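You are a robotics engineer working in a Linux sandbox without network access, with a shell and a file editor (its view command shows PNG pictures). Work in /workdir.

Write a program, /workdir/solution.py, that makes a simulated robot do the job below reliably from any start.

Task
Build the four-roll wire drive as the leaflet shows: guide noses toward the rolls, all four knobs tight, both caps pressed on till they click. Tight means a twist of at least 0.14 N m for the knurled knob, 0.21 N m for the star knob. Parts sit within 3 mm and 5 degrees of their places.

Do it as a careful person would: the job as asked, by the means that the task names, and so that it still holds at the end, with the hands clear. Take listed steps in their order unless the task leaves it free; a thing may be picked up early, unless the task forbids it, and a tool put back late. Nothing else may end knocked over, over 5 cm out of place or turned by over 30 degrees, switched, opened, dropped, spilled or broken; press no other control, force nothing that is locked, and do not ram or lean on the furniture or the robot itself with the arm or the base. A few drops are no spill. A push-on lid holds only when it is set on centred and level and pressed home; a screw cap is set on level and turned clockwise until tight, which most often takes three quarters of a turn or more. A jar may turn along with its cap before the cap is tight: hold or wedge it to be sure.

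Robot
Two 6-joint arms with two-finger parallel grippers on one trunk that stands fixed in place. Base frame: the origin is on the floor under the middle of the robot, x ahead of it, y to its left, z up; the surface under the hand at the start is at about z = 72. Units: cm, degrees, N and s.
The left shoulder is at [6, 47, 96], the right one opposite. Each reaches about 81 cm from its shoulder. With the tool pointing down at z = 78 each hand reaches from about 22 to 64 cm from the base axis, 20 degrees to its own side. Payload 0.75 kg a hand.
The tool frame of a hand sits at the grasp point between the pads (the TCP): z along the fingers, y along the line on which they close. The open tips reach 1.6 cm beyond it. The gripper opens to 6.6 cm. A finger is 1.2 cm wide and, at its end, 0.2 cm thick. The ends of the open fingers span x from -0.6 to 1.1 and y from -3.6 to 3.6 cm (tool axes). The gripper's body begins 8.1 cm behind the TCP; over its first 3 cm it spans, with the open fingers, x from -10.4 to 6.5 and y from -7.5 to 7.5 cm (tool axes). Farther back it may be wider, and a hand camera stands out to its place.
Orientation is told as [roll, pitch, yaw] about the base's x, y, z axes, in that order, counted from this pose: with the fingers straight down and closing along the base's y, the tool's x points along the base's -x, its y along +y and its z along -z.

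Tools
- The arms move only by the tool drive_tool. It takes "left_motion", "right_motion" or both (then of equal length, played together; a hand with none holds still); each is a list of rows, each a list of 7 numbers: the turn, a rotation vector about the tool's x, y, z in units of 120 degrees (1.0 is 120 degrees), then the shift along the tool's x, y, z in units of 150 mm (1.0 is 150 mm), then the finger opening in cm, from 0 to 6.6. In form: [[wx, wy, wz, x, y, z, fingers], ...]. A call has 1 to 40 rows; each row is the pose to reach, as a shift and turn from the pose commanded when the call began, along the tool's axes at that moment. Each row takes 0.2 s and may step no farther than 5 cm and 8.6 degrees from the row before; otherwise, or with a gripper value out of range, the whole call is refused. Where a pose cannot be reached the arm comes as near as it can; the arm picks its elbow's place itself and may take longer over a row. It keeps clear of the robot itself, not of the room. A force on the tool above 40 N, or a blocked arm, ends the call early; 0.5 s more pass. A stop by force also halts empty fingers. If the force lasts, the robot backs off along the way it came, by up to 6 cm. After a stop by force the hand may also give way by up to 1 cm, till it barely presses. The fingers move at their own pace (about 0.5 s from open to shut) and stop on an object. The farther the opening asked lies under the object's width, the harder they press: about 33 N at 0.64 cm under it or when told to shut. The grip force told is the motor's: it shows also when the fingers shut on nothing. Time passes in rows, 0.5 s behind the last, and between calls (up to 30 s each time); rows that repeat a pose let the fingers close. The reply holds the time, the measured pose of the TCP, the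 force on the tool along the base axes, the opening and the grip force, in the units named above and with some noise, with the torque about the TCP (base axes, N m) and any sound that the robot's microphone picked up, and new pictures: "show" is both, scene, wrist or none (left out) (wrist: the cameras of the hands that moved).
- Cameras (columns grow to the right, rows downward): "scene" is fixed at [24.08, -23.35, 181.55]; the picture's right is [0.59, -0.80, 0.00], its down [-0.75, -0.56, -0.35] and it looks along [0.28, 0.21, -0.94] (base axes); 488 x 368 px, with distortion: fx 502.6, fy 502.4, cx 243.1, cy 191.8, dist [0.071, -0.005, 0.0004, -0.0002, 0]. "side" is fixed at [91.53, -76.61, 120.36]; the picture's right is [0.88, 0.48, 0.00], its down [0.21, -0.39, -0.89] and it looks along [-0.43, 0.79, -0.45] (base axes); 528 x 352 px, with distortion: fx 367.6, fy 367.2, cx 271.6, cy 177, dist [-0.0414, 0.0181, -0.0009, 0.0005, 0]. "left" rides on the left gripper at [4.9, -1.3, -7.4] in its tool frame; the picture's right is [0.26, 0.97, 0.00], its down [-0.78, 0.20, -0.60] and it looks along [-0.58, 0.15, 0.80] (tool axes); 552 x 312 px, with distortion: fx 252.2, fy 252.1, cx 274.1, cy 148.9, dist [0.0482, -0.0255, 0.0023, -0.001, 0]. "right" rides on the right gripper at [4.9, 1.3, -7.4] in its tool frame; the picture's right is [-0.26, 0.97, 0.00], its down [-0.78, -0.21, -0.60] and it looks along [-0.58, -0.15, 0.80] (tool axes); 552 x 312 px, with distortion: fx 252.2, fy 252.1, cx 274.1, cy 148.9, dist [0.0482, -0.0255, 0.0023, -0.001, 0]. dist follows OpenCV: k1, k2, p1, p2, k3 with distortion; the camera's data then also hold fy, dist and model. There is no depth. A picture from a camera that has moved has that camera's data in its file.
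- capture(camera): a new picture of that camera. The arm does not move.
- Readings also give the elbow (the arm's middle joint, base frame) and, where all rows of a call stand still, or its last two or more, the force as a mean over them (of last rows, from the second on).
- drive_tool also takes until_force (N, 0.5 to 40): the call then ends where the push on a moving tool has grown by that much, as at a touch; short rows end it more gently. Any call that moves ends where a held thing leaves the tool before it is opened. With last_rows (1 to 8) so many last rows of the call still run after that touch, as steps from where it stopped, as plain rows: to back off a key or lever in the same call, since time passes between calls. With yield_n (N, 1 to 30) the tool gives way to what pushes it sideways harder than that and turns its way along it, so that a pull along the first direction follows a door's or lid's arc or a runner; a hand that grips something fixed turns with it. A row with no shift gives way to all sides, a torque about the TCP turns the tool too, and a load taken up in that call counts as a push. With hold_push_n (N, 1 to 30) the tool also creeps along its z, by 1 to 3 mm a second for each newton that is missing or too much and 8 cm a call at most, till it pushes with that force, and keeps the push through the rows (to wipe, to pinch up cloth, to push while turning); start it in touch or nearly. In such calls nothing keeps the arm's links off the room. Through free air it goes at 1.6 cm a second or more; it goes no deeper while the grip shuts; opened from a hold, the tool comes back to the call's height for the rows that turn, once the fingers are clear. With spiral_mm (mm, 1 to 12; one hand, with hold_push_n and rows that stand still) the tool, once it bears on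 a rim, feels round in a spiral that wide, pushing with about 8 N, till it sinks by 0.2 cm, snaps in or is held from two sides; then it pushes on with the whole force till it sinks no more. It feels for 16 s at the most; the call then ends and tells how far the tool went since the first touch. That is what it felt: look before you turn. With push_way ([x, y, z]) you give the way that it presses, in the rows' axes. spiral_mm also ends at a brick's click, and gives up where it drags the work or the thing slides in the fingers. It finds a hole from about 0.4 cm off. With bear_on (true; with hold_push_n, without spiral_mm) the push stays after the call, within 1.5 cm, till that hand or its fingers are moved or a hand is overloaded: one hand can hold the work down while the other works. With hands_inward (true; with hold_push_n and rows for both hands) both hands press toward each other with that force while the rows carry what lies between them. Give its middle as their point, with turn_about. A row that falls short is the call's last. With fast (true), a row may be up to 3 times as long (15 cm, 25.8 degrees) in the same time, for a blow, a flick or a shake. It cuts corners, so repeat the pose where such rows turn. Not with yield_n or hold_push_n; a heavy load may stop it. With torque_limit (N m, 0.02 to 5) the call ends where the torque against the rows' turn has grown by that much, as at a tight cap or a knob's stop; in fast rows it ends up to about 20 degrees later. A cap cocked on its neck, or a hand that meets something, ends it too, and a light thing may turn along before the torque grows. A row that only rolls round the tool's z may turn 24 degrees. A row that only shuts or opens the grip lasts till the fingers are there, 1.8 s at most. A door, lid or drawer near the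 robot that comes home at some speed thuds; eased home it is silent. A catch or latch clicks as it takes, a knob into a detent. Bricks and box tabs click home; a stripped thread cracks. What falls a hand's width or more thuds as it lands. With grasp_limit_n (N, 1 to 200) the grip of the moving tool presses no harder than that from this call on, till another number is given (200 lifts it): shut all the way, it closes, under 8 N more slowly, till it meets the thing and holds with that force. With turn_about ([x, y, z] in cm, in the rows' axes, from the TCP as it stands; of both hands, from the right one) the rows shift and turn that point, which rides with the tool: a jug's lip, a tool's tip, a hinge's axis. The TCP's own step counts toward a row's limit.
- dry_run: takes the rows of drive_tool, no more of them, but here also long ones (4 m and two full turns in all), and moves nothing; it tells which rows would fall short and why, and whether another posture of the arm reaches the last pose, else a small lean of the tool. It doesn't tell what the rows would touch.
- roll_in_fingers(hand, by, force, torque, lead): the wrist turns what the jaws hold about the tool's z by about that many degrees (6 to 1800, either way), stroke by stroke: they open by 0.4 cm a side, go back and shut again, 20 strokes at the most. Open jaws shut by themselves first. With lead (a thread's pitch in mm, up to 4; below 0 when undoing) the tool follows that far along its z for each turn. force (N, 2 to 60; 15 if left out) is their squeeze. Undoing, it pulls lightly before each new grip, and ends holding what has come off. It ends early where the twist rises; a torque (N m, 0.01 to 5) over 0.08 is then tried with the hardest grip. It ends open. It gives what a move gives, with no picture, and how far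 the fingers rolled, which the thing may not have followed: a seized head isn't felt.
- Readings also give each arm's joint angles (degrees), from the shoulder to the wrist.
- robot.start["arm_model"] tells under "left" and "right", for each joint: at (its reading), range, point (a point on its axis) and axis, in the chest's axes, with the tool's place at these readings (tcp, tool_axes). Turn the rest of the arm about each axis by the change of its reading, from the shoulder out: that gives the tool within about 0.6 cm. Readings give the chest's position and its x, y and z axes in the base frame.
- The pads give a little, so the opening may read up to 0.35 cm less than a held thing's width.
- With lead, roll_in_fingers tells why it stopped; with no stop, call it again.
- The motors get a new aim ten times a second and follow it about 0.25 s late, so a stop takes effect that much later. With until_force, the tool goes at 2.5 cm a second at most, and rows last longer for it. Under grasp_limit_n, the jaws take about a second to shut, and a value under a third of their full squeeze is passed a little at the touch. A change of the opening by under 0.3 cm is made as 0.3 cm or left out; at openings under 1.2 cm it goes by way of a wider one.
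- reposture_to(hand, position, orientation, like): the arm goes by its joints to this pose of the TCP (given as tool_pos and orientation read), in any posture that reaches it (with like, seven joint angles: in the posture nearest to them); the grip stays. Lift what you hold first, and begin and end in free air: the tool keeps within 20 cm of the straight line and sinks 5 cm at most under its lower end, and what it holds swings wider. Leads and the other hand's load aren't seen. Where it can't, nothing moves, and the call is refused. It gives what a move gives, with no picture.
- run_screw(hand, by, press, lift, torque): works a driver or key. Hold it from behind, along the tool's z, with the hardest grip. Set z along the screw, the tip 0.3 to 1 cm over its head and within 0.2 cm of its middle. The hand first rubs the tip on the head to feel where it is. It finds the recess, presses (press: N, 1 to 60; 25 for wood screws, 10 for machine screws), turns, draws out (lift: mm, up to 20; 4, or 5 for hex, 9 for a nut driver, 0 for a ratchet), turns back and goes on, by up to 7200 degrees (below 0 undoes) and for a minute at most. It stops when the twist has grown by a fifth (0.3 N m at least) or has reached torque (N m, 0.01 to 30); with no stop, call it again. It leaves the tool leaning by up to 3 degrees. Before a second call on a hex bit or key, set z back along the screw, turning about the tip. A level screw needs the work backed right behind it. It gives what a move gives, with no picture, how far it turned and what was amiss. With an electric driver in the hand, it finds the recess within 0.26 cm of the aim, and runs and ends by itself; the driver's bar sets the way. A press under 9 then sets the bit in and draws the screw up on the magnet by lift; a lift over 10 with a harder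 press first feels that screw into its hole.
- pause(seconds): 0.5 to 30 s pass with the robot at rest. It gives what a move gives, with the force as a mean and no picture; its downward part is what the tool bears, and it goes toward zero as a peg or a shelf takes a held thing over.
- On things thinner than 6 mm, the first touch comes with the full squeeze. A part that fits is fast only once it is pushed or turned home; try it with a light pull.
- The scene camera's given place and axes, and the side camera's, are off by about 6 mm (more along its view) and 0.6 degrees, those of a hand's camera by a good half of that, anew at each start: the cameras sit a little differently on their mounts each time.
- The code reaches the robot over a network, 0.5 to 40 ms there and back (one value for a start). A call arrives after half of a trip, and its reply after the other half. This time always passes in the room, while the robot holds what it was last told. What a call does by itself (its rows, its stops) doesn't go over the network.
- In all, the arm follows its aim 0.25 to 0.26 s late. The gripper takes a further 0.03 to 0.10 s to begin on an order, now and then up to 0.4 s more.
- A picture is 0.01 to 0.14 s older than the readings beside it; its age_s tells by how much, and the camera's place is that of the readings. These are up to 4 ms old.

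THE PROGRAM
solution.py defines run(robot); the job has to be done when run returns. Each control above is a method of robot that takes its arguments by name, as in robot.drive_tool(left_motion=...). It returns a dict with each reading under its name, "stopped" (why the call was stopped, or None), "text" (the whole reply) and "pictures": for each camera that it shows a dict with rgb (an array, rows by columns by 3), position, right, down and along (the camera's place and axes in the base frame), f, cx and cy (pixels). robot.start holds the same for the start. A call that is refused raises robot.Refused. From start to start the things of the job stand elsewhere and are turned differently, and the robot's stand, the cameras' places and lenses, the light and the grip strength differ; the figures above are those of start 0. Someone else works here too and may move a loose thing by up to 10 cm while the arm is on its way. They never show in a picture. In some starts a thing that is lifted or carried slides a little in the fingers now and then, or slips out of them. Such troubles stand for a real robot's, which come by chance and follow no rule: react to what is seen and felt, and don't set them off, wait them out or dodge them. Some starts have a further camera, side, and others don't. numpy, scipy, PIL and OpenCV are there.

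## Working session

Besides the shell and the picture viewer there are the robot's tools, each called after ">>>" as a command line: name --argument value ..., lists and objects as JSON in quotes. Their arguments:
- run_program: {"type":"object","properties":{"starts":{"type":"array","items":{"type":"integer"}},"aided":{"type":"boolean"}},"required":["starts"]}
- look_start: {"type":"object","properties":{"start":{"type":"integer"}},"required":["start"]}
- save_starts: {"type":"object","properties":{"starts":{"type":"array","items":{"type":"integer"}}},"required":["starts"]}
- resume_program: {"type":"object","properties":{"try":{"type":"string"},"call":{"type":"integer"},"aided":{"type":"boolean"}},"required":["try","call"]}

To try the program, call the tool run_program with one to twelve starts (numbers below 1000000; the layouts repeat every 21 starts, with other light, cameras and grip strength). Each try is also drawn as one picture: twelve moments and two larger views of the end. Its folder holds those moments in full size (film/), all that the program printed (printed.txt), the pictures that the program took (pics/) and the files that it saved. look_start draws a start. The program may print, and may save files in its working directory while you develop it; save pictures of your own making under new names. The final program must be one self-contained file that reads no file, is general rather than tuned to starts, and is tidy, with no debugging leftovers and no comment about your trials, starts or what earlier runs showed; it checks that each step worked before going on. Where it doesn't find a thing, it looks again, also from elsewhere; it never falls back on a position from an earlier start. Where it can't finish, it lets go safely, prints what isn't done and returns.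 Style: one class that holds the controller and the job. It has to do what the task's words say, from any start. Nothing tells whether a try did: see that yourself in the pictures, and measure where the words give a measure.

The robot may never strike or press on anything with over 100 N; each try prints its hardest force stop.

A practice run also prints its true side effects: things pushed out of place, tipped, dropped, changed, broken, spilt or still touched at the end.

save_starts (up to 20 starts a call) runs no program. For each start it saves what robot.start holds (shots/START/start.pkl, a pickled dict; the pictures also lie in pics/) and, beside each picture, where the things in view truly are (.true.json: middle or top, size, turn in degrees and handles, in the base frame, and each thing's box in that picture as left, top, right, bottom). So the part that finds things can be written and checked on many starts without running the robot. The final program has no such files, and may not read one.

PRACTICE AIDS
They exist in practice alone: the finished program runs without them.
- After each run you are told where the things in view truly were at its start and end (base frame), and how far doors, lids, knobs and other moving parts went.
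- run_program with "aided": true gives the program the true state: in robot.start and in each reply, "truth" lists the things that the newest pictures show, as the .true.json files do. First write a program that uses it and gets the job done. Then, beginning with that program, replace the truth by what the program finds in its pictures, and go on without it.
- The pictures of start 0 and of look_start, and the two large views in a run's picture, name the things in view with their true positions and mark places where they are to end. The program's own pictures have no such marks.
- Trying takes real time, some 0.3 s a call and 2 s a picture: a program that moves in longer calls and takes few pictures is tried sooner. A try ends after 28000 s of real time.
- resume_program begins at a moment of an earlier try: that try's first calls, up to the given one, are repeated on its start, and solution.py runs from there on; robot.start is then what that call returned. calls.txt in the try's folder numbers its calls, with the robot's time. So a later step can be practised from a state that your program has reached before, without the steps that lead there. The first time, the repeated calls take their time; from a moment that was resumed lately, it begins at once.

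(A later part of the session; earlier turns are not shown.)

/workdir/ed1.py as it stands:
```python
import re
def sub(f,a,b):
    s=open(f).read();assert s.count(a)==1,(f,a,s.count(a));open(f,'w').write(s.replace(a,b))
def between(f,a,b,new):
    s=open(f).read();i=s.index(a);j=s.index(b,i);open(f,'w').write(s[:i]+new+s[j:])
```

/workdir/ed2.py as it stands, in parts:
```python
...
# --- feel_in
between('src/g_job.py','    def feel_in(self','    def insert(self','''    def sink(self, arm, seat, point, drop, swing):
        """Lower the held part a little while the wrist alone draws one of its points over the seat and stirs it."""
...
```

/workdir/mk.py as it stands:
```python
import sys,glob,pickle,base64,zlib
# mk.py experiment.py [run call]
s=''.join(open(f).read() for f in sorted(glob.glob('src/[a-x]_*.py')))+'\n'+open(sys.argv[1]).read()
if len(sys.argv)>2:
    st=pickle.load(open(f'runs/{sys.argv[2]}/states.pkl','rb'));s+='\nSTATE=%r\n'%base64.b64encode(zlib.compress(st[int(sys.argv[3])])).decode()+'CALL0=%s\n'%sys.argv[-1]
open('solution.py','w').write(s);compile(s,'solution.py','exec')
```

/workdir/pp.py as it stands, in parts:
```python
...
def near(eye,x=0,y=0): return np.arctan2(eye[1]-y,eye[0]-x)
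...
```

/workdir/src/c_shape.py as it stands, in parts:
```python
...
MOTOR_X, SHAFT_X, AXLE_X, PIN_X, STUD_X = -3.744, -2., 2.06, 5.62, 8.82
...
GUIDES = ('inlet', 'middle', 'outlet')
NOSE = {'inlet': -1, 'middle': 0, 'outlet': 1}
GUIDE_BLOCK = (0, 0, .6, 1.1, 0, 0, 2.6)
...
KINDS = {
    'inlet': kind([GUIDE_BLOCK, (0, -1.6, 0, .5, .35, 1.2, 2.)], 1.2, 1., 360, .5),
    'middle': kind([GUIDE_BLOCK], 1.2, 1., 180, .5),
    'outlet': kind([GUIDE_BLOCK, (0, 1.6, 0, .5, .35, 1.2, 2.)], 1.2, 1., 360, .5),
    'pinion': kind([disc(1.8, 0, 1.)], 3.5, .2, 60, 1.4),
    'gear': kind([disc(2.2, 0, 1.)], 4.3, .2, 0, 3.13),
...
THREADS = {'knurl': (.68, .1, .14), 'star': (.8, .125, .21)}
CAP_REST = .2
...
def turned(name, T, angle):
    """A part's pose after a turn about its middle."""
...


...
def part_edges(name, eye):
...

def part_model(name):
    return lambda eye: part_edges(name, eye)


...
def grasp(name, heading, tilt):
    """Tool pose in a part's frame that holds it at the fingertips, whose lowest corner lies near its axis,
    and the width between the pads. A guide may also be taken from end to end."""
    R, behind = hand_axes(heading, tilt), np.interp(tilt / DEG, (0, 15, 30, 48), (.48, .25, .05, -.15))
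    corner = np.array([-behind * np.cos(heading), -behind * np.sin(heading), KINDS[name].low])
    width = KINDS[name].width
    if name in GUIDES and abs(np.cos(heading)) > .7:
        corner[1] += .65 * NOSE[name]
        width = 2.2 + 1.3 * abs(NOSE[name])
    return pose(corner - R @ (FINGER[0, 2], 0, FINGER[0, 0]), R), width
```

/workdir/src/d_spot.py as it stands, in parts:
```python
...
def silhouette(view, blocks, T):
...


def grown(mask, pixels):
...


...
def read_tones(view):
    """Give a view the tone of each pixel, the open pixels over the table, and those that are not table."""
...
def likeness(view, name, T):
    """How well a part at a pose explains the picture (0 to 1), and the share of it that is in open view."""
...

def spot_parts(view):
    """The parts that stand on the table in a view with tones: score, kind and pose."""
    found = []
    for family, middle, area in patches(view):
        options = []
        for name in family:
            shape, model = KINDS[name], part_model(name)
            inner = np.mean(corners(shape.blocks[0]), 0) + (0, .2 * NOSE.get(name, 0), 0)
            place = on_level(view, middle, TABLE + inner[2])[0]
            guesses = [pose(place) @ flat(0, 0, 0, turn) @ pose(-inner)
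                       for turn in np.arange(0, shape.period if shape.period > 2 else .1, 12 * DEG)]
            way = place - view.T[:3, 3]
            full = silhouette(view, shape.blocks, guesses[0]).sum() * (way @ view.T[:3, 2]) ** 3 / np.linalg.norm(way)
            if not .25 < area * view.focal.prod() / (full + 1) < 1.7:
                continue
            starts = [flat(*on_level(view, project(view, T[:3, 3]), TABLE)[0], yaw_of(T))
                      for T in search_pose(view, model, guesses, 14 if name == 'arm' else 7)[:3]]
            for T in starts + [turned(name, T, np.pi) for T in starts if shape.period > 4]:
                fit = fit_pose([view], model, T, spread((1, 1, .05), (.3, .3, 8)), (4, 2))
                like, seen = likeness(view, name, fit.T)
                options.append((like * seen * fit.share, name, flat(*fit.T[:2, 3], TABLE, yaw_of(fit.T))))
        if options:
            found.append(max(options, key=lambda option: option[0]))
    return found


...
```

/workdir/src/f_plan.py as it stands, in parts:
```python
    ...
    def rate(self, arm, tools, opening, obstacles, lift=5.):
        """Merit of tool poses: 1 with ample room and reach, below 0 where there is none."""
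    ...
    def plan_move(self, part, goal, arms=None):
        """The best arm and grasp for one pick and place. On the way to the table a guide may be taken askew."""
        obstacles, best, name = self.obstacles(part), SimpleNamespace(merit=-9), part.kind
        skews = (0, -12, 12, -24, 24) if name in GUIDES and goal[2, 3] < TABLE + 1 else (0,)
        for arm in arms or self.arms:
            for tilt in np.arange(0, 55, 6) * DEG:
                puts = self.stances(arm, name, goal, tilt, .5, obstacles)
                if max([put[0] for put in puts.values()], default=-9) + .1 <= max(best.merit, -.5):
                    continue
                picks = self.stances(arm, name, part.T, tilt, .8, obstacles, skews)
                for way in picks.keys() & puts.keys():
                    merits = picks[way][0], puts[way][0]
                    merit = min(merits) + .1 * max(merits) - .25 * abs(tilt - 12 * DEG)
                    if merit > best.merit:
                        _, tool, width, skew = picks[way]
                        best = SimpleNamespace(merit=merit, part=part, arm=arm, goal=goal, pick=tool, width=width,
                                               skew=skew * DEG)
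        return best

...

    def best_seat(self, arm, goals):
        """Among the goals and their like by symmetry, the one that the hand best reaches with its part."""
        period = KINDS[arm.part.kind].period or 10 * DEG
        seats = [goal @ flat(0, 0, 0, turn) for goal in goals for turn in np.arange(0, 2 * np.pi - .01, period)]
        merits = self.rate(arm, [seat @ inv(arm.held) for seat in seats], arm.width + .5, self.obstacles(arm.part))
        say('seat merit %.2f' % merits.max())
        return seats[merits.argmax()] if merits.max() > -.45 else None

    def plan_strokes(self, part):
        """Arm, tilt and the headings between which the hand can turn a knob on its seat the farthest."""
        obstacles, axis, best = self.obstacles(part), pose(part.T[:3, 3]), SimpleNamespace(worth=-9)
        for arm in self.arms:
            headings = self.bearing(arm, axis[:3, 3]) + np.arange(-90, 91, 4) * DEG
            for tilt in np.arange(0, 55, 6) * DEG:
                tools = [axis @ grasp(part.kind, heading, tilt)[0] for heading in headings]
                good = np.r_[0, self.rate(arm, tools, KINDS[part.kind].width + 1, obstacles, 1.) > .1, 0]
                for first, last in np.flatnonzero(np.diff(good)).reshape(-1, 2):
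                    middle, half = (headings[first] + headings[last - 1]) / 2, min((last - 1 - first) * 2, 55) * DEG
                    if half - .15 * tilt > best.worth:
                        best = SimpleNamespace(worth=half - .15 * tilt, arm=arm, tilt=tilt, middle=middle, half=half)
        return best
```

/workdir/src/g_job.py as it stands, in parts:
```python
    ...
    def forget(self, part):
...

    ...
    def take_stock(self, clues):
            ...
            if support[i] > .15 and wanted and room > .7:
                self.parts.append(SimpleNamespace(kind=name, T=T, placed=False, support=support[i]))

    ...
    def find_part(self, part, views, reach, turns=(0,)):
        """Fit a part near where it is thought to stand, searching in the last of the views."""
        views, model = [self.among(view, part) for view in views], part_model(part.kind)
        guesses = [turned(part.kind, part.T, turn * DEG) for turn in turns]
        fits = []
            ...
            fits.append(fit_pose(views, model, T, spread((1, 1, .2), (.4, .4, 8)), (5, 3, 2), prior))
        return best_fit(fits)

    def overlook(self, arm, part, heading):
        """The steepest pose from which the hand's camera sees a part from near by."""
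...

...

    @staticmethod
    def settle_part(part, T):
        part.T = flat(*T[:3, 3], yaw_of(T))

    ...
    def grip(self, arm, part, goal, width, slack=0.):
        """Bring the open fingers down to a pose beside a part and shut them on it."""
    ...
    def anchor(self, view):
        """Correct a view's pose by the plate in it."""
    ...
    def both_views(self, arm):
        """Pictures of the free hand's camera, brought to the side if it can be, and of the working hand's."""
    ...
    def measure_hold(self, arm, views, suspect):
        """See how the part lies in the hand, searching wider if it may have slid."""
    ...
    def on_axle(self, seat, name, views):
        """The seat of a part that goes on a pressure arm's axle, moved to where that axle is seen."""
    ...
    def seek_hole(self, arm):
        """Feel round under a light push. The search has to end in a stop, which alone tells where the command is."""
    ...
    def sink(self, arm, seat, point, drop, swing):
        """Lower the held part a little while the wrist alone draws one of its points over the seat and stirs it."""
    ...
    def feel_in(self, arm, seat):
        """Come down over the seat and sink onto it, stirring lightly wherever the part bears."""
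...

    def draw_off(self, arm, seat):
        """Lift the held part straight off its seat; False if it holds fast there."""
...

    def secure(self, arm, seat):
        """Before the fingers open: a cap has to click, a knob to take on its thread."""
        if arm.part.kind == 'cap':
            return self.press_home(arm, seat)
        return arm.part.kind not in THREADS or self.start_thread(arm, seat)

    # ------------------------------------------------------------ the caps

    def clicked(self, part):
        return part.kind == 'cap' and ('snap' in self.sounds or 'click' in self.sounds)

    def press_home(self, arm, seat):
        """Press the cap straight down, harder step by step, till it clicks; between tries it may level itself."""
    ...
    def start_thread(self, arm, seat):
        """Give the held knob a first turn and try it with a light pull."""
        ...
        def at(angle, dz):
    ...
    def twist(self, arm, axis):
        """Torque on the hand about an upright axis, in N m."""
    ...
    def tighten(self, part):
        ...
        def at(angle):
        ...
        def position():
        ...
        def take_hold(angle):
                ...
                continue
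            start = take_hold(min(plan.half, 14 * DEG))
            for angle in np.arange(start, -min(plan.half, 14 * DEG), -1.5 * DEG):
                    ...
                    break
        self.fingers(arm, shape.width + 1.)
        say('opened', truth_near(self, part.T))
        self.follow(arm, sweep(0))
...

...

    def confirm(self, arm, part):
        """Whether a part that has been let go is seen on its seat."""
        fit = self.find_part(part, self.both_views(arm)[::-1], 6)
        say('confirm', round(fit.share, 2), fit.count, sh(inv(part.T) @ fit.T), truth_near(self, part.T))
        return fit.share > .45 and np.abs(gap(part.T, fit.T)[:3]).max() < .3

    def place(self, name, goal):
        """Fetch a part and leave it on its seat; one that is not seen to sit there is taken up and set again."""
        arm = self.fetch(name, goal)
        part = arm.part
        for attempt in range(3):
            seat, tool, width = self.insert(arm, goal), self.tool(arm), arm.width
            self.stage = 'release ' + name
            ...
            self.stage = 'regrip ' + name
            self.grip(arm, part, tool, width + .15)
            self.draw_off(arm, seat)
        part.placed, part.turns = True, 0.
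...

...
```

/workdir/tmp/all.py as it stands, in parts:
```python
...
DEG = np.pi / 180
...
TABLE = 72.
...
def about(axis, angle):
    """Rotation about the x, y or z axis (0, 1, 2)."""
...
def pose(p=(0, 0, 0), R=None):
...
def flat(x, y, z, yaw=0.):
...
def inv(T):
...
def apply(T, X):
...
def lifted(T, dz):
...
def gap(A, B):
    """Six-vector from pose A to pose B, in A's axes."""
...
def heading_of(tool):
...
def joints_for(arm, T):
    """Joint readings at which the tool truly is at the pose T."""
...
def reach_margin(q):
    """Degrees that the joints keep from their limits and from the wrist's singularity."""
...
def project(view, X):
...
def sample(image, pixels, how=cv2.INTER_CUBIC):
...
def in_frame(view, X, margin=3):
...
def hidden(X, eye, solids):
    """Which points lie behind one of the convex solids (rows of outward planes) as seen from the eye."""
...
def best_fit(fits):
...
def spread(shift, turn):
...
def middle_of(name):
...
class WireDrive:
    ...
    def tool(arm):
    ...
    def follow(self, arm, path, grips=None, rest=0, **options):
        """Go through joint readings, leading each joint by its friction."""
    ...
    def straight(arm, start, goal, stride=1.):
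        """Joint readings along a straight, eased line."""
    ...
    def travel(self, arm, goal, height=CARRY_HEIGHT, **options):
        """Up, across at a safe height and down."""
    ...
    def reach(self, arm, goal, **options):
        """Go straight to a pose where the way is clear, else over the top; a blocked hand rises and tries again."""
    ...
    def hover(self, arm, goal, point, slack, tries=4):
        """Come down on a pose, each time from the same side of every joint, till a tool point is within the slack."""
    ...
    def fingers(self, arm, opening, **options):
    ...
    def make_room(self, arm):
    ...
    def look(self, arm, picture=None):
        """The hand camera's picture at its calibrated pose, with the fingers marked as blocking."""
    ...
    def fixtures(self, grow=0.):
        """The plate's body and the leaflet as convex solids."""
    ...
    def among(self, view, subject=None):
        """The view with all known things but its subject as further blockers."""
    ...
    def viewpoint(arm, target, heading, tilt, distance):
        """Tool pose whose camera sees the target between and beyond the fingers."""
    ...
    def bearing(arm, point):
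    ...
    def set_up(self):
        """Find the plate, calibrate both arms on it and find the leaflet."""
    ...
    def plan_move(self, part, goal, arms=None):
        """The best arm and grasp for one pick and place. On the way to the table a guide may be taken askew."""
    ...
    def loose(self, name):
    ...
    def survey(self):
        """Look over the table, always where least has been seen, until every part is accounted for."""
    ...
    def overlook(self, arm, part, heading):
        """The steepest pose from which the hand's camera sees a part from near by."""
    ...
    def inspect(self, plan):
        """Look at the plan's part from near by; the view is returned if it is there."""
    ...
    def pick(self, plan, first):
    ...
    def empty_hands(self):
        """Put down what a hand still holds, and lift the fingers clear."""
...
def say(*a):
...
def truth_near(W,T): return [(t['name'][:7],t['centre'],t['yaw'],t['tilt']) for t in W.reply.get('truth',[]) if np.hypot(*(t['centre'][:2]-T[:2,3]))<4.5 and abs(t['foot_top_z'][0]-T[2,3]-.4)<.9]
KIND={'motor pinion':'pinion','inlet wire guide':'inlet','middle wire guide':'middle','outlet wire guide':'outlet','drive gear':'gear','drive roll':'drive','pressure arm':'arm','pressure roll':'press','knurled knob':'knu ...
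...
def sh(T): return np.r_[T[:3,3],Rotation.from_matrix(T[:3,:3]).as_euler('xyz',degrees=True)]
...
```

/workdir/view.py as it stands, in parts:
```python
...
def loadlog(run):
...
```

```bash
cd /workdir && grep -n "def feel_in" -A32 old/src_0330/g_job.py && cat dev.py | head -60 && cat chk.py && cat seg.sh && cat src/a_geom.py | sed -n 1,143p | grep -n "def \|^[A-Z]" 
```

```text
300:    def feel_in(self, arm, seat):
301-        """Come down over the seat and sink onto it, feeling round for the hole wherever the part bears."""
302-        name = arm.part.kind
303-        depth = THREADS[name][0] if name in THREADS else CAP_REST if name == 'cap' else 0.
304-        point = apply(arm.held, (STUD_X - AXLE_X if name == 'arm' else 0, 0, 0))
305-        self.hover(arm, lifted(seat @ inv(arm.held), KINDS[name].entry + .35), point, .07)
306-        for _ in range(3):
307-            height = self.lower(arm, seat, depth)
308-            if height > depth + .17:
309-                self.seek_hole(arm)
310-                say('  spiral', sh(inv(seat) @ arm.part.T), extra(self))
311-            if self.height(arm, seat) <= depth + .17:
312-                return True
313-            if self.height(arm, seat) > height - .15:
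314-                break
315-        return False
316-
317-    def insert(self, arm, goal):
318-        """Bring the held part onto its seat, lining it up anew whenever it does not go on; the seat is returned."""
319-        part, name, seat = arm.part, arm.part.kind, None
320-        for attempt in range(5):
321-            if seat is None:
322-                seat = self.best_seat(arm, [goal])
323-                if seat is None:
324-                    break
325-                self.make_room(arm)
326-                self.stage = 'over ' + name
327-                self.reach(arm, lifted(seat @ inv(arm.held), KINDS[name].entry + 1.))
328-            views = self.both_views(arm)
329-            if not self.measure_hold(arm, views, attempt > 0):
330-                break
331-            if name in ('press', 'cap'):
332-                seat = self.on_axle(seat, 'arm' if name == 'press' else 'press', views)
import glob
open('/workdir/tmp/all.py','w').write(''.join(open(f).read() for f in sorted(glob.glob('/workdir/src/[a-x]_*.py'))))
exec(compile(open('/workdir/tmp/all.py').read(),'/workdir/tmp/all.py','exec'))
from view import *
def restore(run,call=None):
    st=pickle.load(open(f'/workdir/runs/{run}/states.pkl','rb'));W=WireDrive.__new__(WireDrive);vars(W).update(pickle.loads(st[max(st) if call is None else call]));W.trace=[];return W
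def getview(W,L,i,name=None):
    o=L[i][2];name=name or [k for k in o['pictures'] if k in('left','right')][0];a=getattr(W,name)
    j=i
    while name+'_width' not in L[j][2]: j-=1
    if 'rgb' not in o['pictures'][name]: o=dict(o,pictures={name:dict(o['pictures'][name],rgb=cv2.imread(f'/workdir/runs/{L[0][1]["run"]}/my/{i:03d}_{name}.png')[...,::-1])})
    a.width=L[j][2][name+'_width'];a.part=None;return W.look(a,o['pictures'][name])
def draw(v,items,s=3,crop=None):
    im=cv2.resize(v.rgb.astype(np.uint8),None,fx=s,fy=s,interpolation=cv2.INTER_CUBIC)
    for model,T,col in items:
        E=visible_edges(v,model,T)
        if not len(E): continue
        u,t,n=edge_pixels(v,E,T)
        for a,b in zip(u,t):
            a=(a+.5)*s-.5;cv2.line(im,tuple(((a-b*2)*16).astype(int).tolist()),tuple(((a+b*2)*16).astype(int).tolist()),col,1,cv2.LINE_AA,4)
    if crop is not None:
        c=(project(v,crop[0])*s).astype(int);r=crop[1];im=np.pad(im,((r,r),(r,r),(0,0)));c=np.clip(c,0,v.size*s).astype(int);im=im[c[1]:c[1]+2*r,c[0]:c[0]+2*r]
    return np.ascontiguousarray(im[::-1,::-1])
def grid(ims,cols,out='/workdir/tmp/a.png',labels=None):
    ims=[im.copy() for im in ims]
    for i,im in enumerate(ims):
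        if labels: cv2.putText(im,str(labels[i]),(5,20),0,.6,(255,255,0),2)
    while len(ims)%cols: ims.append(ims[0]*0)
    cv2.imwrite(out,np.vstack([np.hstack(ims[i:i+cols]) for i in range(0,len(ims),cols)])[...,::-1])
def at_call(run,L,i):
    """state as it was right after the picture call i, before evaluation as far as logged"""
    st=pickle.load(open(f'/workdir/runs/{run}/states.pkl','rb'));W=WireDrive.__new__(WireDrive);vars(W).update(pickle.loads(st[max(k for k in st if k<i)]));W.reply={}
    for a in W.arms:
        j=i
        while a.name+'_width' not in L[j][2]: j-=1
        a.q=inverse(a,read_pose(L[j][2],a.name));a.width=L[j][2][a.name+'_width']
        if a.part: a.part.T=W.tool(a)@a.held
    return W
def pic(L,i):
    o=L[i][2];name=[k for k in o['pictures'] if k in('left','right')][0];p=o['pictures'][name]
    return name,p if 'rgb' in p else dict(p,rgb=cv2.imread(f'/workdir/runs/{L[0][1]["run"]}/my/{i:03d}_{name}.png')[...,::-1])
def views_at(W,L,calls): return [W.look(getattr(W,n),p) for n,p in (pic(L,i) for i in calls)]
import sys,glob,os
from dev import *
# chk.py run-prefix : end state against the goal, from the logged truth
for d in sorted(glob.glob(f'runs/{sys.argv[1]}_*'),key=lambda s:int(s.split('start')[1])):
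    run=os.path.basename(d);L=loadlog(run);tr=[e[2]['truth'] for e in L if e[2].get('truth')][-1];y0=5.5 if restore(run).plate[1,3]>0 else -4.5;bad=[]
    for t in tr:
        k=KIND[t['name']];T=truepose(t);e=min((np.array(s)+(54,y0,77.46)-T[:3,3] for n,s in STEPS if n==k),key=np.linalg.norm);a=wrap(yaw_of(T),KINDS[k].period)/DEG if KINDS[k].period>2 else 0
        if (np.abs(e).max()>.2 or abs(a)>3 or t['tilt']>2) and T[2,3]>75: bad.append(f"{k} {e} yaw {a:.0f} tilt {t['tilt']}")
        elif T[2,3]<75: bad.append(k[:3]+('' if t['tilt']<3 else ' tilt %d'%t['tilt']))
    print(run,len(tr),'; '.join(bad))
# seg.sh run from-pattern to-pattern [exclude] [width]
awk -v a="$2" -v b="$3" '$0~a{f=1} f{print} f&&$0~b{exit}' runs/$1/say.txt | grep -v -E "${4:-zzzz}" | sed -E "s/\('([a-z]{3})[a-z ]*', /(\1 /g; s/ +/ /g" | cut -c1-${5:-150}
12:DEG = np.pi / 180
13:UP = np.array([0, 0, 1.])
14:DOWN_AXES = np.diag([-1., 1, -1])
15:LINK_TO_TOOL = np.array([[0, 0, 1.], [0, 1, 0], [-1, 0, 0]])
16:TABLE = 72.
21:def about(axis, angle):
31:def pose(p=(0, 0, 0), R=None):
39:def flat(x, y, z, yaw=0.):
43:def inv(T):
47:def apply(T, X):
51:def lifted(T, dz):
55:def step(d):
60:def gap(A, B):
66:def blend(A, B, t):
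70:def yaw_of(T):
74:def wrap(angle, period=2 * np.pi):
78:def hand_axes(heading, tilt):
83:def heading_of(tool):
87:def forward(arm, q, jacobian=False):
101:def inverse(arm, T):
114:def tool_at(arm, q):
119:def joints_for(arm, T):
124:def reach_margin(q):
131:def read_pose(reply, name):
136:def ease(n):
141:def glide_in(n):
```

```bash
cd /workdir && cat > t74.py <<'E'
import dev,glob,os
from dev import *
dev.say=lambda *a:None
for d in sorted(glob.glob('runs/0[0-9][0-9]_start*')):
    if not os.path.exists(d+'/log.pkl'): continue
    run=os.path.basename(d)
    try: L=loadlog(run)
    except Exception as e: print(run,e);continue
    picks=0;prev=None
    for i,e in enumerate(L):
        if not e[3] or 'held' not in e[3]: continue
        h=[x and x[0] for x in e[3]['held']]
        if any(h) and not (prev and any(prev)): picks+=1;i0=i
        prev=h
        for k,n in enumerate(('left','right')):
            if h[k] and e[2].get(n+'_width',9)<.4:
                name=h[k];z0=[L[j][2][n+'_tool_pos'] for j in range(i,0,-1) if n+'_tool_pos' in L[j][2]]
                ts=[]
                for j in range(i,min(i+40,len(L))):
                    ts=[(t['centre'],t['tilt']) for t in L[j][2].get('truth',[]) if KIND[t['name']]==name and t['centre'][2]<76] or ts
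                print(run,i,'pick#',picks,'+%d'%(i-i0),name,e[3].get('note'),'t %.0f'%e[2]['time'],'from',z0[1],'to',z0[0],e[2]['stopped'] and e[2]['stopped'][:30],ts)
    print('   ',run,'picks',picks) if picks>3 else 0
E
python t74.py 2>&1 | cut -c1-230
```

```text
Traceback (most recent call last):
  File "/workdir/t74.py", line 11, in <module>
    if not e[3] or 'held' not in e[3]: continue
           ~^^^
IndexError: tuple index out of range
```

```bash
cd /workdir && sed -i 's/if not e\[3\] or/if len(e)<4 or not e[3] or/' t74.py && python t74.py 2>&1 | cut -c1-230
```

```text
012_start1 47 pick# 3 +0 gear over gear t 192 from [49.3, 10.23, 73.58] to [51.8, -0.66, 82.75] None [([48.3, 15.7, 72.5], 0), ([70.0, 11.9, 72.5], 0)]
012_start1 48 pick# 3 +1 gear over gear t 197 from [51.8, -0.66, 82.75] to [51.7, -0.67, 82.6] None [([48.3, 15.7, 72.5], 0), ([70.0, 11.9, 72.5], 0)]
012_start1 50 pick# 3 +3 gear insert t 200 from [51.7, -0.67, 82.6] to [51.71, -0.38, 81.67] None [([48.3, 15.7, 72.5], 0), ([70.0, 11.9, 72.5], 0)]
012_start1 51 pick# 3 +4 gear insert t 202 from [51.71, -0.38, 81.67] to [51.93, -0.21, 81.68] None [([48.3, 15.7, 72.5], 0), ([70.0, 11.9, 72.5], 0)]
012_start1 52 pick# 3 +5 gear insert t 205 from [51.93, -0.21, 81.68] to [51.81, -0.02, 81.45] None [([48.3, 15.7, 72.5], 0), ([70.0, 11.9, 72.5], 0)]
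012_start1 53 pick# 3 +6 gear insert t 207 from [51.81, -0.02, 81.45] to [51.71, -0.13, 81.23] None [([48.3, 15.7, 72.5], 0), ([70.0, 11.9, 72.5], 0)]
012_start1 54 pick# 3 +7 gear insert t 208 from [51.71, -0.13, 81.23] to [51.73, -0.1, 80.92] None [([48.3, 15.7, 72.5], 0), ([70.0, 11.9, 72.5], 0)]
012_start1 55 pick# 3 +8 gear insert t 210 from [51.73, -0.1, 80.92] to [51.75, -0.12, 80.93] None [([48.3, 15.7, 72.5], 0), ([70.0, 11.9, 72.5], 0)]
012_start1 56 pick# 3 +9 gear insert t 213 from [51.75, -0.12, 80.93] to [51.32, 0.34, 78.76] stopped in row 2 (left hand):  [([48.3, 15.7, 72.5], 0), ([70.0, 11.9, 72.5], 0)]
012_start1 66 pick# 4 +0 gear over gear t 244 from [62.54, 13.45, 74.24] to [51.39, -7.5, 82.26] None [([48.3, 15.7, 72.5], 0), ([70.0, 11.9, 72.5], 0)]
012_start1 67 pick# 4 +1 gear over gear t 248 from [51.39, -7.5, 82.26] to [51.32, -7.47, 82.05] None [([48.3, 15.7, 72.5], 0), ([70.0, 11.9, 72.5], 0)]
012_start1 69 pick# 4 +3 gear insert t 250 from [51.32, -7.47, 82.05] to [51.19, -7.52, 81.14] None [([48.3, 15.7, 72.5], 0), ([70.0, 11.9, 72.5], 0)]
012_start1 70 pick# 4 +4 gear insert t 253 from [51.19, -7.52, 81.14] to [51.34, -7.93, 81.51] None [([48.3, 15.7, 72.5], 0), ([70.0, 11.9, 72.5], 0)]
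012_start1 71 pick# 4 +5 gear insert t 256 from [51.34, -7.93, 81.51] to [51.3, -7.82, 81.45] None [([48.3, 15.7, 72.5], 0), ([70.0, 11.9, 72.5], 0)]
012_start1 72 pick# 4 +6 gear insert t 259 from [51.3, -7.82, 81.45] to [51.23, -7.83, 81.43] None [([48.3, 15.7, 72.5], 0), ([70.0, 11.9, 72.5], 0)]
012_start1 73 pick# 4 +7 gear insert t 260 from [51.23, -7.83, 81.43] to [51.22, -7.83, 81.42] stopped in row 3 (left hand):  [([48.3, 15.7, 72.5], 0), ([70.0, 11.9, 72.5], 0)]
012_start1 74 pick# 4 +8 gear insert t 272 from [51.22, -7.83, 81.42] to [50.73, -7.48, 80.76] stopped in row 2 (left hand):  [([48.3, 15.7, 72.5], 0), ([70.0, 11.9, 72.5], 0)]
012_start1 75 pick# 4 +9 gear insert t 276 from [50.73, -7.48, 80.76] to [50.45, -7.31, 78.92] stopped in row 2 (left hand):  [([48.3, 15.7, 72.5], 0), ([70.0, 11.9, 72.5], 0)]
    012_start1 picks 4
    015_start2 picks 5
016_start2 278 pick# 7 +18 knurl turn t 667 from [51.81, -7.9, 82.37] to [51.79, -7.96, 82.46] None []
016_start2 279 pick# 7 +19 knurl turn t 671 from [51.79, -7.96, 82.46] to [51.57, -7.97, 81.82] None []
016_start2 283 pick# 7 +23 knurl turn t 681 from [51.8, -7.81, 82.27] to [51.95, -7.88, 81.95] stopped in row 8 (left hand):  []
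    016_start2 picks 7
    018_start4 picks 7
020_start5 919 pick# 23 +64 cap recover cap t 2676 from [55.86, -8.21, 81.57] to [54.5, -8.59, 81.59] stopped in row 7 (right hand): []
    020_start5 picks 23
    021_start0 picks 23
    021_start1 picks 7
    021_start10 picks 24
021_start11 1134 pick# 23 +0 press over press t 3101 from [40.71, -27.51, 73.89] to [40.89, -27.64, 81.17] stopped in row 6 (right hand): [([53.5, -26.0, 72.6], 0)]
    021_start11 picks 27
    021_start12 picks 23
021_start2 126 pick# 6 +0 pinion over pinion t 353 from [35.81, 5.52, 74.17] to [35.68, 5.56, 83.25] stopped in row 8 (right hand): [([27.0, 10.9, 72.5], 0)]
    021_start2 picks 24
    021_start3 picks 25
021_start4 885 pick# 24 +0 cap over cap t 2590 from [58.05, -30.68, 74.14] to [57.99, -30.6, 84.34] stopped in row 9 (right hand): []
021_start4 931 pick# 27 +0 cap over cap t 2690 from [39.25, -4.36, 74.19] to [39.11, -4.3, 84.51] stopped in row 8 (right hand): []
    021_start4 picks 33
    021_start6 picks 21
    021_start7 picks 26
    021_start8 picks 28
021_start9 505 pick# 18 +17 arm insert arm t 1512 from [56.14, -0.15, 81.15] to [56.06, -0.23, 83.05] None [([28.5, -9.6, 73.5], 0)]
    021_start9 picks 31
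    022_start10 picks 6
    022_start13 picks 6
022_start14 258 pick# 5 +30 arm insert arm t 784 from [56.07, -2.7, 81.65] to [56.04, -2.38, 85.18] stopped in row 3 (right hand): [([34.4, -6.7, 73.5], 0)]
    022_start14 picks 6
022_start15 231 pick# 5 +0 arm pick arm t 692 from [36.97, -5.05, 74.4] to [37.08, -4.97, 83.77] stopped in row 7 (left hand):  [([32.8, 23.5, 73.5], 0), ([37.8, -7.8, 73.5], 0)]
    022_start15 picks 6
    022_start16 picks 6
    022_start17 picks 6
022_start18 192 pick# 4 +50 arm insert arm t 504 from [45.95, -15.18, 80.08] to [54.84, -8.24, 81.28] None [([36.7, -13.5, 73.5], 0)]
022_start18 297 pick# 7 +0 pinion pick pinion t 867 from [34.54, 2.88, 74.29] to [34.47, 2.93, 84.82] stopped in row 9 (right hand): [([34.8, 2.3, 72.5], 0)]
    022_start18 picks 7
    022_start19 picks 5
    022_start20 picks 6
    022_start6 picks 5
```

```bash
cd /workdir && cp -r src old/src_0400 && cat > ed3.py <<'E'
from ed1 import *
g='src/g_job.py';f='src/f_plan.py';c='src/c_shape.py';d='src/d_spot.py'
between(g,"    def feel_in(","    def draw_off(",'''    def feel_in(self, arm, seat, aside):
        """Come down over the seat and sink onto it. Where the part bears, it is stirred and then led in a spiral."""
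        name = arm.part.kind
        depth = THREADS[name][0] if name in THREADS else CAP_REST if name == 'cap' else 0.
        point = np.array([(STUD_X + PIN_X) / 2 - AXLE_X if name == 'arm' else 0, 0, 0])
        outward, along = (about(2, a)[:, 0] for a in (self.bearing(arm, seat[:3, 3]), heading_of(self.tool(arm))))
        aim = pose(aside * along - .04 * outward) @ seat  # a part that bears is pushed outward
        self.hover(arm, lifted(aim @ inv(arm.held), KINDS[name].entry + .4), apply(arm.held, point), .1)
        stalls, load, idle = 0, 0., self.reply[arm.name + '_force'][2]
        for _ in range(20):
            before = self.height(arm, seat)
            if stalls == 0:
                self.sink(arm, aim, point, min(.35 if name == 'arm' else .5, before - depth + .25), 0)
            elif stalls < 3 or name == 'arm':
                self.sink(arm, aim, point, np.clip((2.5 - load) / 6, -.3, .3), .12 + .04 * stalls)
            else:
                self.seek_hole(arm)
            height, load = self.height(arm, seat), self.reply[arm.name + '_force'][2] - idle
            miss = np.linalg.norm((apply(arm.part.T, point) - apply(seat, point))[:2])
            say('  h', stalls, sh(inv(seat) @ arm.part.T), '%.2f' % miss, self.reply[arm.name + '_force'], '%.1f' % load)
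            if height < depth + (.17 if stalls else .1) or miss > .6:
                return miss < .45
            stalls = stalls + 1 if before - height < (.25 if load > 3 else .12) else 0
            if stalls > 4:
                break
        return False

    def insert(self, arm, goal):
        """Bring the held part onto its seat, lining it up anew whenever it does not go on; the seat is returned."""
        part, name, seat, least = arm.part, arm.part.kind, None, -.45
        for attempt, aside in enumerate((0, 0, .12, -.12, 0, .2, -.2)):
            if seat is None:
                seat = self.best_seat(arm, [goal], least)
                if seat is None:
                    break
                self.make_room(arm)
                self.stage = 'over ' + name
                self.reach(arm, lifted(seat @ inv(arm.held), KINDS[name].entry + 1.))
            views = self.both_views(arm)
            if not self.measure_hold(arm, views, attempt > 0):
                break
            if name in ('press', 'cap'):
                seat = self.on_axle(seat, 'arm' if name == 'press' else 'press', views)
            merit = self.rate(arm, [seat @ inv(arm.held)], arm.width + .5, self.obstacles(part))[0]
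            if merit < least:
                seat = None
                continue
            least = max(least, min(merit - .2, 0))
            self.stage = 'insert ' + name
            if self.feel_in(arm, seat, aside) and self.secure(arm, seat) or not self.draw_off(arm, seat):
                say('seated', attempt, sh(inv(seat) @ part.T), truth_near(self, seat))
                return seat
        raise RuntimeError('it did not go onto its place')

''')
between(g,"    def secure(","    # ------------------------------------------------------------ the caps",'''    def secure(self, arm, seat):
        """Before the fingers open: a cap has to click, a knob to take on its thread, and a pressure arm, which can
        pivot in the fingers unfelt, to be seen on its seat."""
        if arm.part.kind == 'cap':
            return self.press_home(arm, seat)
        if arm.part.kind == 'arm':
            seen = self.measure_hold(arm, self.both_views(arm), True)
            say('home', seen, sh(inv(seat) @ arm.part.T))
            return seen and (np.abs(gap(seat, arm.part.T)) < spread(.3, 4)).all()
        return arm.part.kind not in THREADS or self.start_thread(arm, seat)

''')
sub(f,"def best_seat(self, arm, goals):","def best_seat(self, arm, goals, least=-.45):")
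sub(f,"if merits.max() > -.45 else None","if merits.max() > least else None")
sub(f,"""        \"\"\"The best arm and grasp for one pick and place. On the way to the table a guide may be taken askew.\"\"\"
        obstacles, best, name = self.obstacles(part), SimpleNamespace(merit=-9), part.kind
        skews = (0, -12, 12, -24, 24) if name in GUIDES and goal[2, 3] < TABLE + 1 else (0,)
""","""        \"\"\"The best arm and grasp for one pick and place. On the way to the table a guide may be taken askew.
        On the way to the plate a pressure arm is gripped lengthwise, or it would pivot at a touch.\"\"\"
        obstacles, best, name = self.obstacles(part), SimpleNamespace(merit=-9), part.kind
        skews = (0, -12, 12, -24, 24) if name in GUIDES and goal[2, 3] < TABLE + 1 else (0,)
        pivots = name == 'arm' and goal[2, 3] > TABLE + 1
""")
sub(f,"""                    merit = min(merits) + .1 * max(merits) - .25 * abs(tilt - 12 * DEG)
""","""                    merit = min(merits) + .1 * max(merits) - .25 * abs(tilt - 12 * DEG)
                    merit -= pivots * 1.5 * max(abs(np.cos(way * DEG)) - .3, 0)
""")
between(f,"        obstacles, axis, best = self.obstacles(part), pose","        return best\n",'''        obstacles, axis, best = self.obstacles(part), pose(part.T[:3, 3]), SimpleNamespace(worth=-9)
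        for arm in self.arms:
            headings = self.bearing(arm, axis[:3, 3]) + np.arange(-90, 91, 4) * DEG
            for tilt in np.r_[0:42:6, 42:55:3] * DEG:
                tools = [axis @ grasp(part.kind, heading, tilt)[0] for heading in headings]
                merits = self.rate(arm, tools, KINDS[part.kind].width + 1, obstacles, 1.)
                for least in (.1, -.1, -.3):
                    for first, last in np.flatnonzero(np.diff(np.r_[0, merits > least, 0])).reshape(-1, 2):
                        middle, half = (headings[first] + headings[last - 1]) / 2, min((last - 1 - first) * 2, 55) * DEG
                        worth = half - .15 * tilt + 5 * least
                        if half > 7 * DEG and worth > best.worth:
                            best = SimpleNamespace(worth=worth, arm=arm, tilt=tilt, middle=middle, half=half)
        if best.worth == -9:
            raise RuntimeError('no hand has room to turn it')
''')
sub(c,"""    corner = np.array([-behind * np.cos(heading)""","""    if name == 'star':  # it may lie at the end of the reach
        behind += np.interp(tilt / DEG, (36, 45), (0, .35))
    corner = np.array([-behind * np.cos(heading)""")
between(g,"            start = take_hold(min(plan.half, 14 * DEG))","        self.fingers(arm, shape.width + 1.)\n        say('opened'",'''            start, twists = take_hold(min(plan.half, 14 * DEG)), [0.]
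            for angle in np.arange(start, -min(plan.half, 14 * DEG), -1.5 * DEG):
                self.follow(arm, [joints_for(arm, at(angle))] * 2)
                twists.append(self.twist(arm, axis) - np.median(idle))
                gained = np.mean(twists[-2:])
                say(' nip %.1f %.1f twist %.2f idle %.2f' % (angle / DEG, position() / DEG, twists[-1], np.median(idle)), truth_near(self, part.T))
                if gained > tight + .1 or twists[-1] > tight + .25:
                    break
''')
E
python ed3.py && tail -22 src/f_plan.py && python - <<'E'
import pickle
from dev import *
L=loadlog('021_start4')
for i in (880,884,885,900,925):
    for j in range(i,i+10):
        ts=[t for t in L[j][2].get('truth',[]) if 'cap' in t['name'] or 'middle' in t['name']]
        if ts: print(j,ts);break
E
```

```text
        seats = [goal @ flat(0, 0, 0, turn) for goal in goals for turn in np.arange(0, 2 * np.pi - .01, period)]
        merits = self.rate(arm, [seat @ inv(arm.held) for seat in seats], arm.width + .5, self.obstacles(arm.part))
        say('seat merit %.2f' % merits.max())
        return seats[merits.argmax()] if merits.max() > least else None

    def plan_strokes(self, part):
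        """Arm, tilt and the headings between which the hand can turn a knob on its seat the farthest."""
        obstacles, axis, best = self.obstacles(part), pose(part.T[:3, 3]), SimpleNamespace(worth=-9)
        for arm in self.arms:
            headings = self.bearing(arm, axis[:3, 3]) + np.arange(-90, 91, 4) * DEG
            for tilt in np.r_[0:42:6, 42:55:3] * DEG:
                tools = [axis @ grasp(part.kind, heading, tilt)[0] for heading in headings]
                merits = self.rate(arm, tools, KINDS[part.kind].width + 1, obstacles, 1.)
                for least in (.1, -.1, -.3):
                    for first, last in np.flatnonzero(np.diff(np.r_[0, merits > least, 0])).reshape(-1, 2):
                        middle, half = (headings[first] + headings[last - 1]) / 2, min((last - 1 - first) * 2, 55) * DEG
                        worth = half - .15 * tilt + 5 * least
                        if half > 7 * DEG and worth > best.worth:
                            best = SimpleNamespace(worth=worth, arm=arm, tilt=tilt, middle=middle, half=half)
        if best.worth == -9:
            raise RuntimeError('no hand has room to turn it')
        return best
880 [{'name': 'middle wire guide', 'centre': [54.0, -4.5, 78.8], 'size': [2.2, 1.2, 2.6], 'yaw': -90.0, 'tilt': 0, 'foot_top_z': [77.5, 80.1]}, {'name': 'axle cap', 'centre': [56.0, -1.0, 80.5], 'size': [1.8, 1.8, 1.4], 'yaw': 28.0, 'tilt': 0, 'foot_top_z': [79.8, 81.2]}]
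884 [{'name': 'middle wire guide', 'centre': [54.0, -4.5, 78.8], 'size': [2.2, 1.2, 2.6], 'yaw': -90.0, 'tilt': 0, 'foot_top_z': [77.5, 80.1]}, {'name': 'axle cap', 'centre': [56.0, -1.0, 80.5], 'size': [1.8, 1.8, 1.4], 'yaw': 28.0, 'tilt': 0, 'foot_top_z': [79.8, 81.2]}]
885 [{'name': 'middle wire guide', 'centre': [54.0, -4.5, 78.8], 'size': [2.2, 1.2, 2.6], 'yaw': -90.0, 'tilt': 0, 'foot_top_z': [77.5, 80.1]}, {'name': 'axle cap', 'centre': [56.0, -1.0, 80.5], 'size': [1.8, 1.8, 1.4], 'yaw': 28.0, 'tilt': 0, 'foot_top_z': [79.8, 81.2]}]
900 [{'name': 'middle wire guide', 'centre': [54.0, -4.5, 78.8], 'size': [2.2, 1.2, 2.6], 'yaw': -90.0, 'tilt': 0, 'foot_top_z': [77.5, 80.1]}, {'name': 'axle cap', 'centre': [56.0, -1.0, 80.5], 'size': [1.8, 1.8, 1.4], 'yaw': 28.0, 'tilt': 0, 'foot_top_z': [79.8, 81.2]}]
925 [{'name': 'middle wire guide', 'centre': [54.0, -4.5, 78.8], 'size': [2.2, 1.2, 2.6], 'yaw': -90.0, 'tilt': 0, 'foot_top_z': [77.5, 80.1]}, {'name': 'axle cap', 'centre': [56.0, -1.0, 80.5], 'size': [1.8, 1.8, 1.4], 'yaw': 28.0, 'tilt': 0, 'foot_top_z': [79.8, 81.2]}]
```

```bash
cd /workdir && cat > exp31.py <<'E'
def experiment(R,W):
    W.set_up();W.survey()
    rng=np.random.default_rng(int(abs(R.start['right_tool_pos'][0]*100+R.start['left_tool_pos'][1]*1000)))
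    truth=R.capture(camera='scene')['truth']
    names=['inlet','middle','outlet','cap','knurl','knurl','star','arm']+[str(rng.choice(['drive','press','pinion','gear']))]
    def where(name,near):
        ts=[t for t in W.reply['truth'] if KIND[t['name']]==name]
        return min(ts,key=lambda t:np.hypot(*(t['centre'][:2]-near[:2]))) if ts else None
    for name in names:
        try:
            W.stage='pick '+name
            cands=[p for p in W.loose(name) if any(KIND[t['name']]==name and np.hypot(*(t['centre'][:2]-apply(p.T,middle_of(name))[:2]))<2 for t in truth)] or W.loose(name)
            rough=max((W.plan_move(p,p.T) for p in cands),key=lambda p:p.merit)
            if rough.merit<-.2: continue
            view=W.inspect(rough);plan=W.plan_move(rough.part,rough.part.T,[rough.arm]);W.pick(plan,view)
            arm,part=plan.arm,plan.part;home=part.T[:3,3].copy()
            path=W.straight(arm,W.tool(arm),lifted(W.tool(arm),11),2.)
            arm.part=None;W.parts=[p for p in W.parts if p is not part];k=int(rng.integers(3,5))
            W.follow(arm,path,[0]*k+[6.6]*(len(path)-k),rest=6)
            W.stage='fallen '+name
            W.travel(arm,W.viewpoint(arm,home*(1,1,0)+(-3,0,TABLE),W.bearing(arm,home)*.5,0,30),88.,grips=6.6,rest=1,show='both')
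            t=where(name,home);say('FALL',name,home,t)
            if t is None: continue
            c=np.array(t['centre']);fake=SimpleNamespace(T=flat(c[0],c[1],TABLE))
            arm=W.left if c[1]>0 else W.right
            W.make_room(arm)
            for turn in (-45,45):
                T=W.overlook(arm,fake,W.bearing(arm,c)+turn*DEG)
                if reach_margin(joints_for(arm,T))<1: say('unreachable');continue
                W.reach(arm,T,grips=6.6,show='wrist');say('CLOSE',name,where(name,c))
        except (RuntimeError,ValueError) as e:
            say('SETBACK',name,e);W.empty_hands()
E
python mk.py exp31.py && python lint.py
```

```text
undefined TAP in say
unused ['__init__', 'time', 'truepose', 'run']
```

```bash
cd /workdir && cat > ed4.py <<'E'
from ed1 import *
g='src/g_job.py';f='src/f_plan.py';c='src/c_shape.py';d='src/d_spot.py'
sub(d,"def spot_parts(view):",'''def nose_sign(view, T, end):
    """From -1 to 1: whether a ridge stands out from the table where a guide's nose at this end would be."""
    eye = view.T[:3, 3]
    across = np.cross((0, 1, 0), apply(inv(T), eye) - (0, 0, 1.6))
    X = apply(T, np.array([[(0, end * y, 1.6) + side * across / np.linalg.norm(across)
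                            for y in np.linspace(1.5, 2.25, 6)] for side in (-.58, 0, .58)]))
    pixels, body = project(view, X), np.uint8(grown(silhouette(view, [GUIDE_BLOCK], T), 1))
    covered = hidden(X.reshape(-1, 3), eye, view.blockers).reshape(3, -1) | (sample(body, pixels, cv2.INTER_NEAREST) > 0)
    clear = (in_frame(view, X) & ~covered).all(0)
    left, middle, right = np.log(sample(cv2.GaussianBlur(view.rgb, (0, 0), .8), pixels).clip(0) + 8)
    ridge = np.sqrt(((middle - left) * (middle - right)).sum(1).clip(0))[clear]
    return np.clip((np.median(ridge) - .42) / .2, -1, 1) * min(len(ridge), 3) / 3 if len(ridge) else 0.


def spot_parts(view):''')
sub(c,'''def part_model(name):
    return lambda eye: part_edges(name, eye)
''','''def part_model(name, shaded=True):
    """A part's edges by the eye's place; unshaded, they do not tell which side is the darker."""
    def model(eye):
        E, solids = part_edges(name, eye)
        return E * np.repeat((1, 1, shaded), 3), solids
    return model
''')
sub(g,"placed=False, support=support[i]))","placed=False, support=support[i], nose=.5))")
sub(g,"views, model = [self.among(view, part) for view in views], part_model(part.kind)\n","views, model = [self.among(view, part) for view in views], part_model(part.kind, part.T[2, 3] < TABLE + 1)\n")
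between(g,"    def overlook(","    @staticmethod\n    def settle_part",'''    def overlook(self, arm, part, headings):
        """Look at a part from near by: steeply, and from the first of the headings that the arm can take."""
        middle, obstacles = apply(part.T, (0, 0, 1)), self.obstacles()
        poses = [self.viewpoint(arm, middle, heading, tilt * DEG, distance)
                 for heading in headings for tilt in range(-6, 49, 6) for distance in (16, 19)]
        merits = self.rate(arm, poses, 6.6, obstacles)
        self.make_room(arm)
        self.reach(arm, poses[np.argmax(np.minimum(merits, .6))], grips=6.6, show='wrist')
        return self.look(arm)

    def inspect(self, plan):
        """Find the plan's part from near by, and a guide's nose, if need be from other sides; returns the view."""
        arm, part = plan.arm, plan.part
        turns = range(-30, 31, 6) if KINDS[part.kind].period or part.kind == 'star' else (0,)
        for sides in ((0,), (60, -60, 30, -30), (-60, 60, -30, 30)):
            view = self.overlook(arm, part, heading_of(plan.pick) + np.multiply(sides, DEG))
            fit = best_fit([self.find_part(part, [view], 40, np.add(turns, half))
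                            for half in ((0, 180) if part.kind == 'arm' else (0,))])
            toned = self.among(view, part)
            toned.blockers += self.fixtures()
            read_tones(toned)
            like = likeness(toned, part.kind, fit.T)[0]
            say('first', round(fit.share, 2), fit.count, round(like, 2), sh(inv(part.T) @ fit.T))
            if fit.share < .5 or like < .03:
                self.forget(part)
                raise RuntimeError('it is not where it was seen')
            self.settle_part(part, fit.T)
            end = NOSE.get(part.kind)
            if end:
                part.nose += nose_sign(toned, part.T, end) - nose_sign(toned, part.T, -end)
                say('nose %.2f' % part.nose)
                if part.nose < 0:
                    part.T, part.nose = turned(part.kind, part.T, np.pi), -part.nose
            if not end or part.nose > 1.2:
                break
        return view

''')
between(g,"    def confirm(","    def place(",'''    def confirm(self, arm, part):
        """Whether a part that has been let go is seen on its seat, at the first or at a second look."""
        for second in (False, True):
            views = ([self.anchor(self.overlook(arm, part, heading_of(self.tool(arm)) + np.array([0, 30, -30]) * DEG))]
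                     if second else self.both_views(arm)[::-1])
            fit = self.find_part(part, views, 6)
            say('confirm', second, round(fit.share, 2), fit.count, sh(inv(part.T) @ fit.T), truth_near(self, part.T))
            if fit.share > .56 and np.abs(gap(part.T, fit.T)[:3]).max() < .3:
                return True
        return False

''')
sub(g,"""            self.grip(arm, part, tool, width + .15)
""","""            self.reach(arm, lifted(tool, KINDS[name].height + 1.), grips=width + 1.1)
            self.grip(arm, part, tool, width + .15)
""")
E
python ed4.py && python mk.py exp31.py && python lint.py
```

```text
undefined TAP in say
unused ['__init__', 'time', 'truepose', 'run']
```

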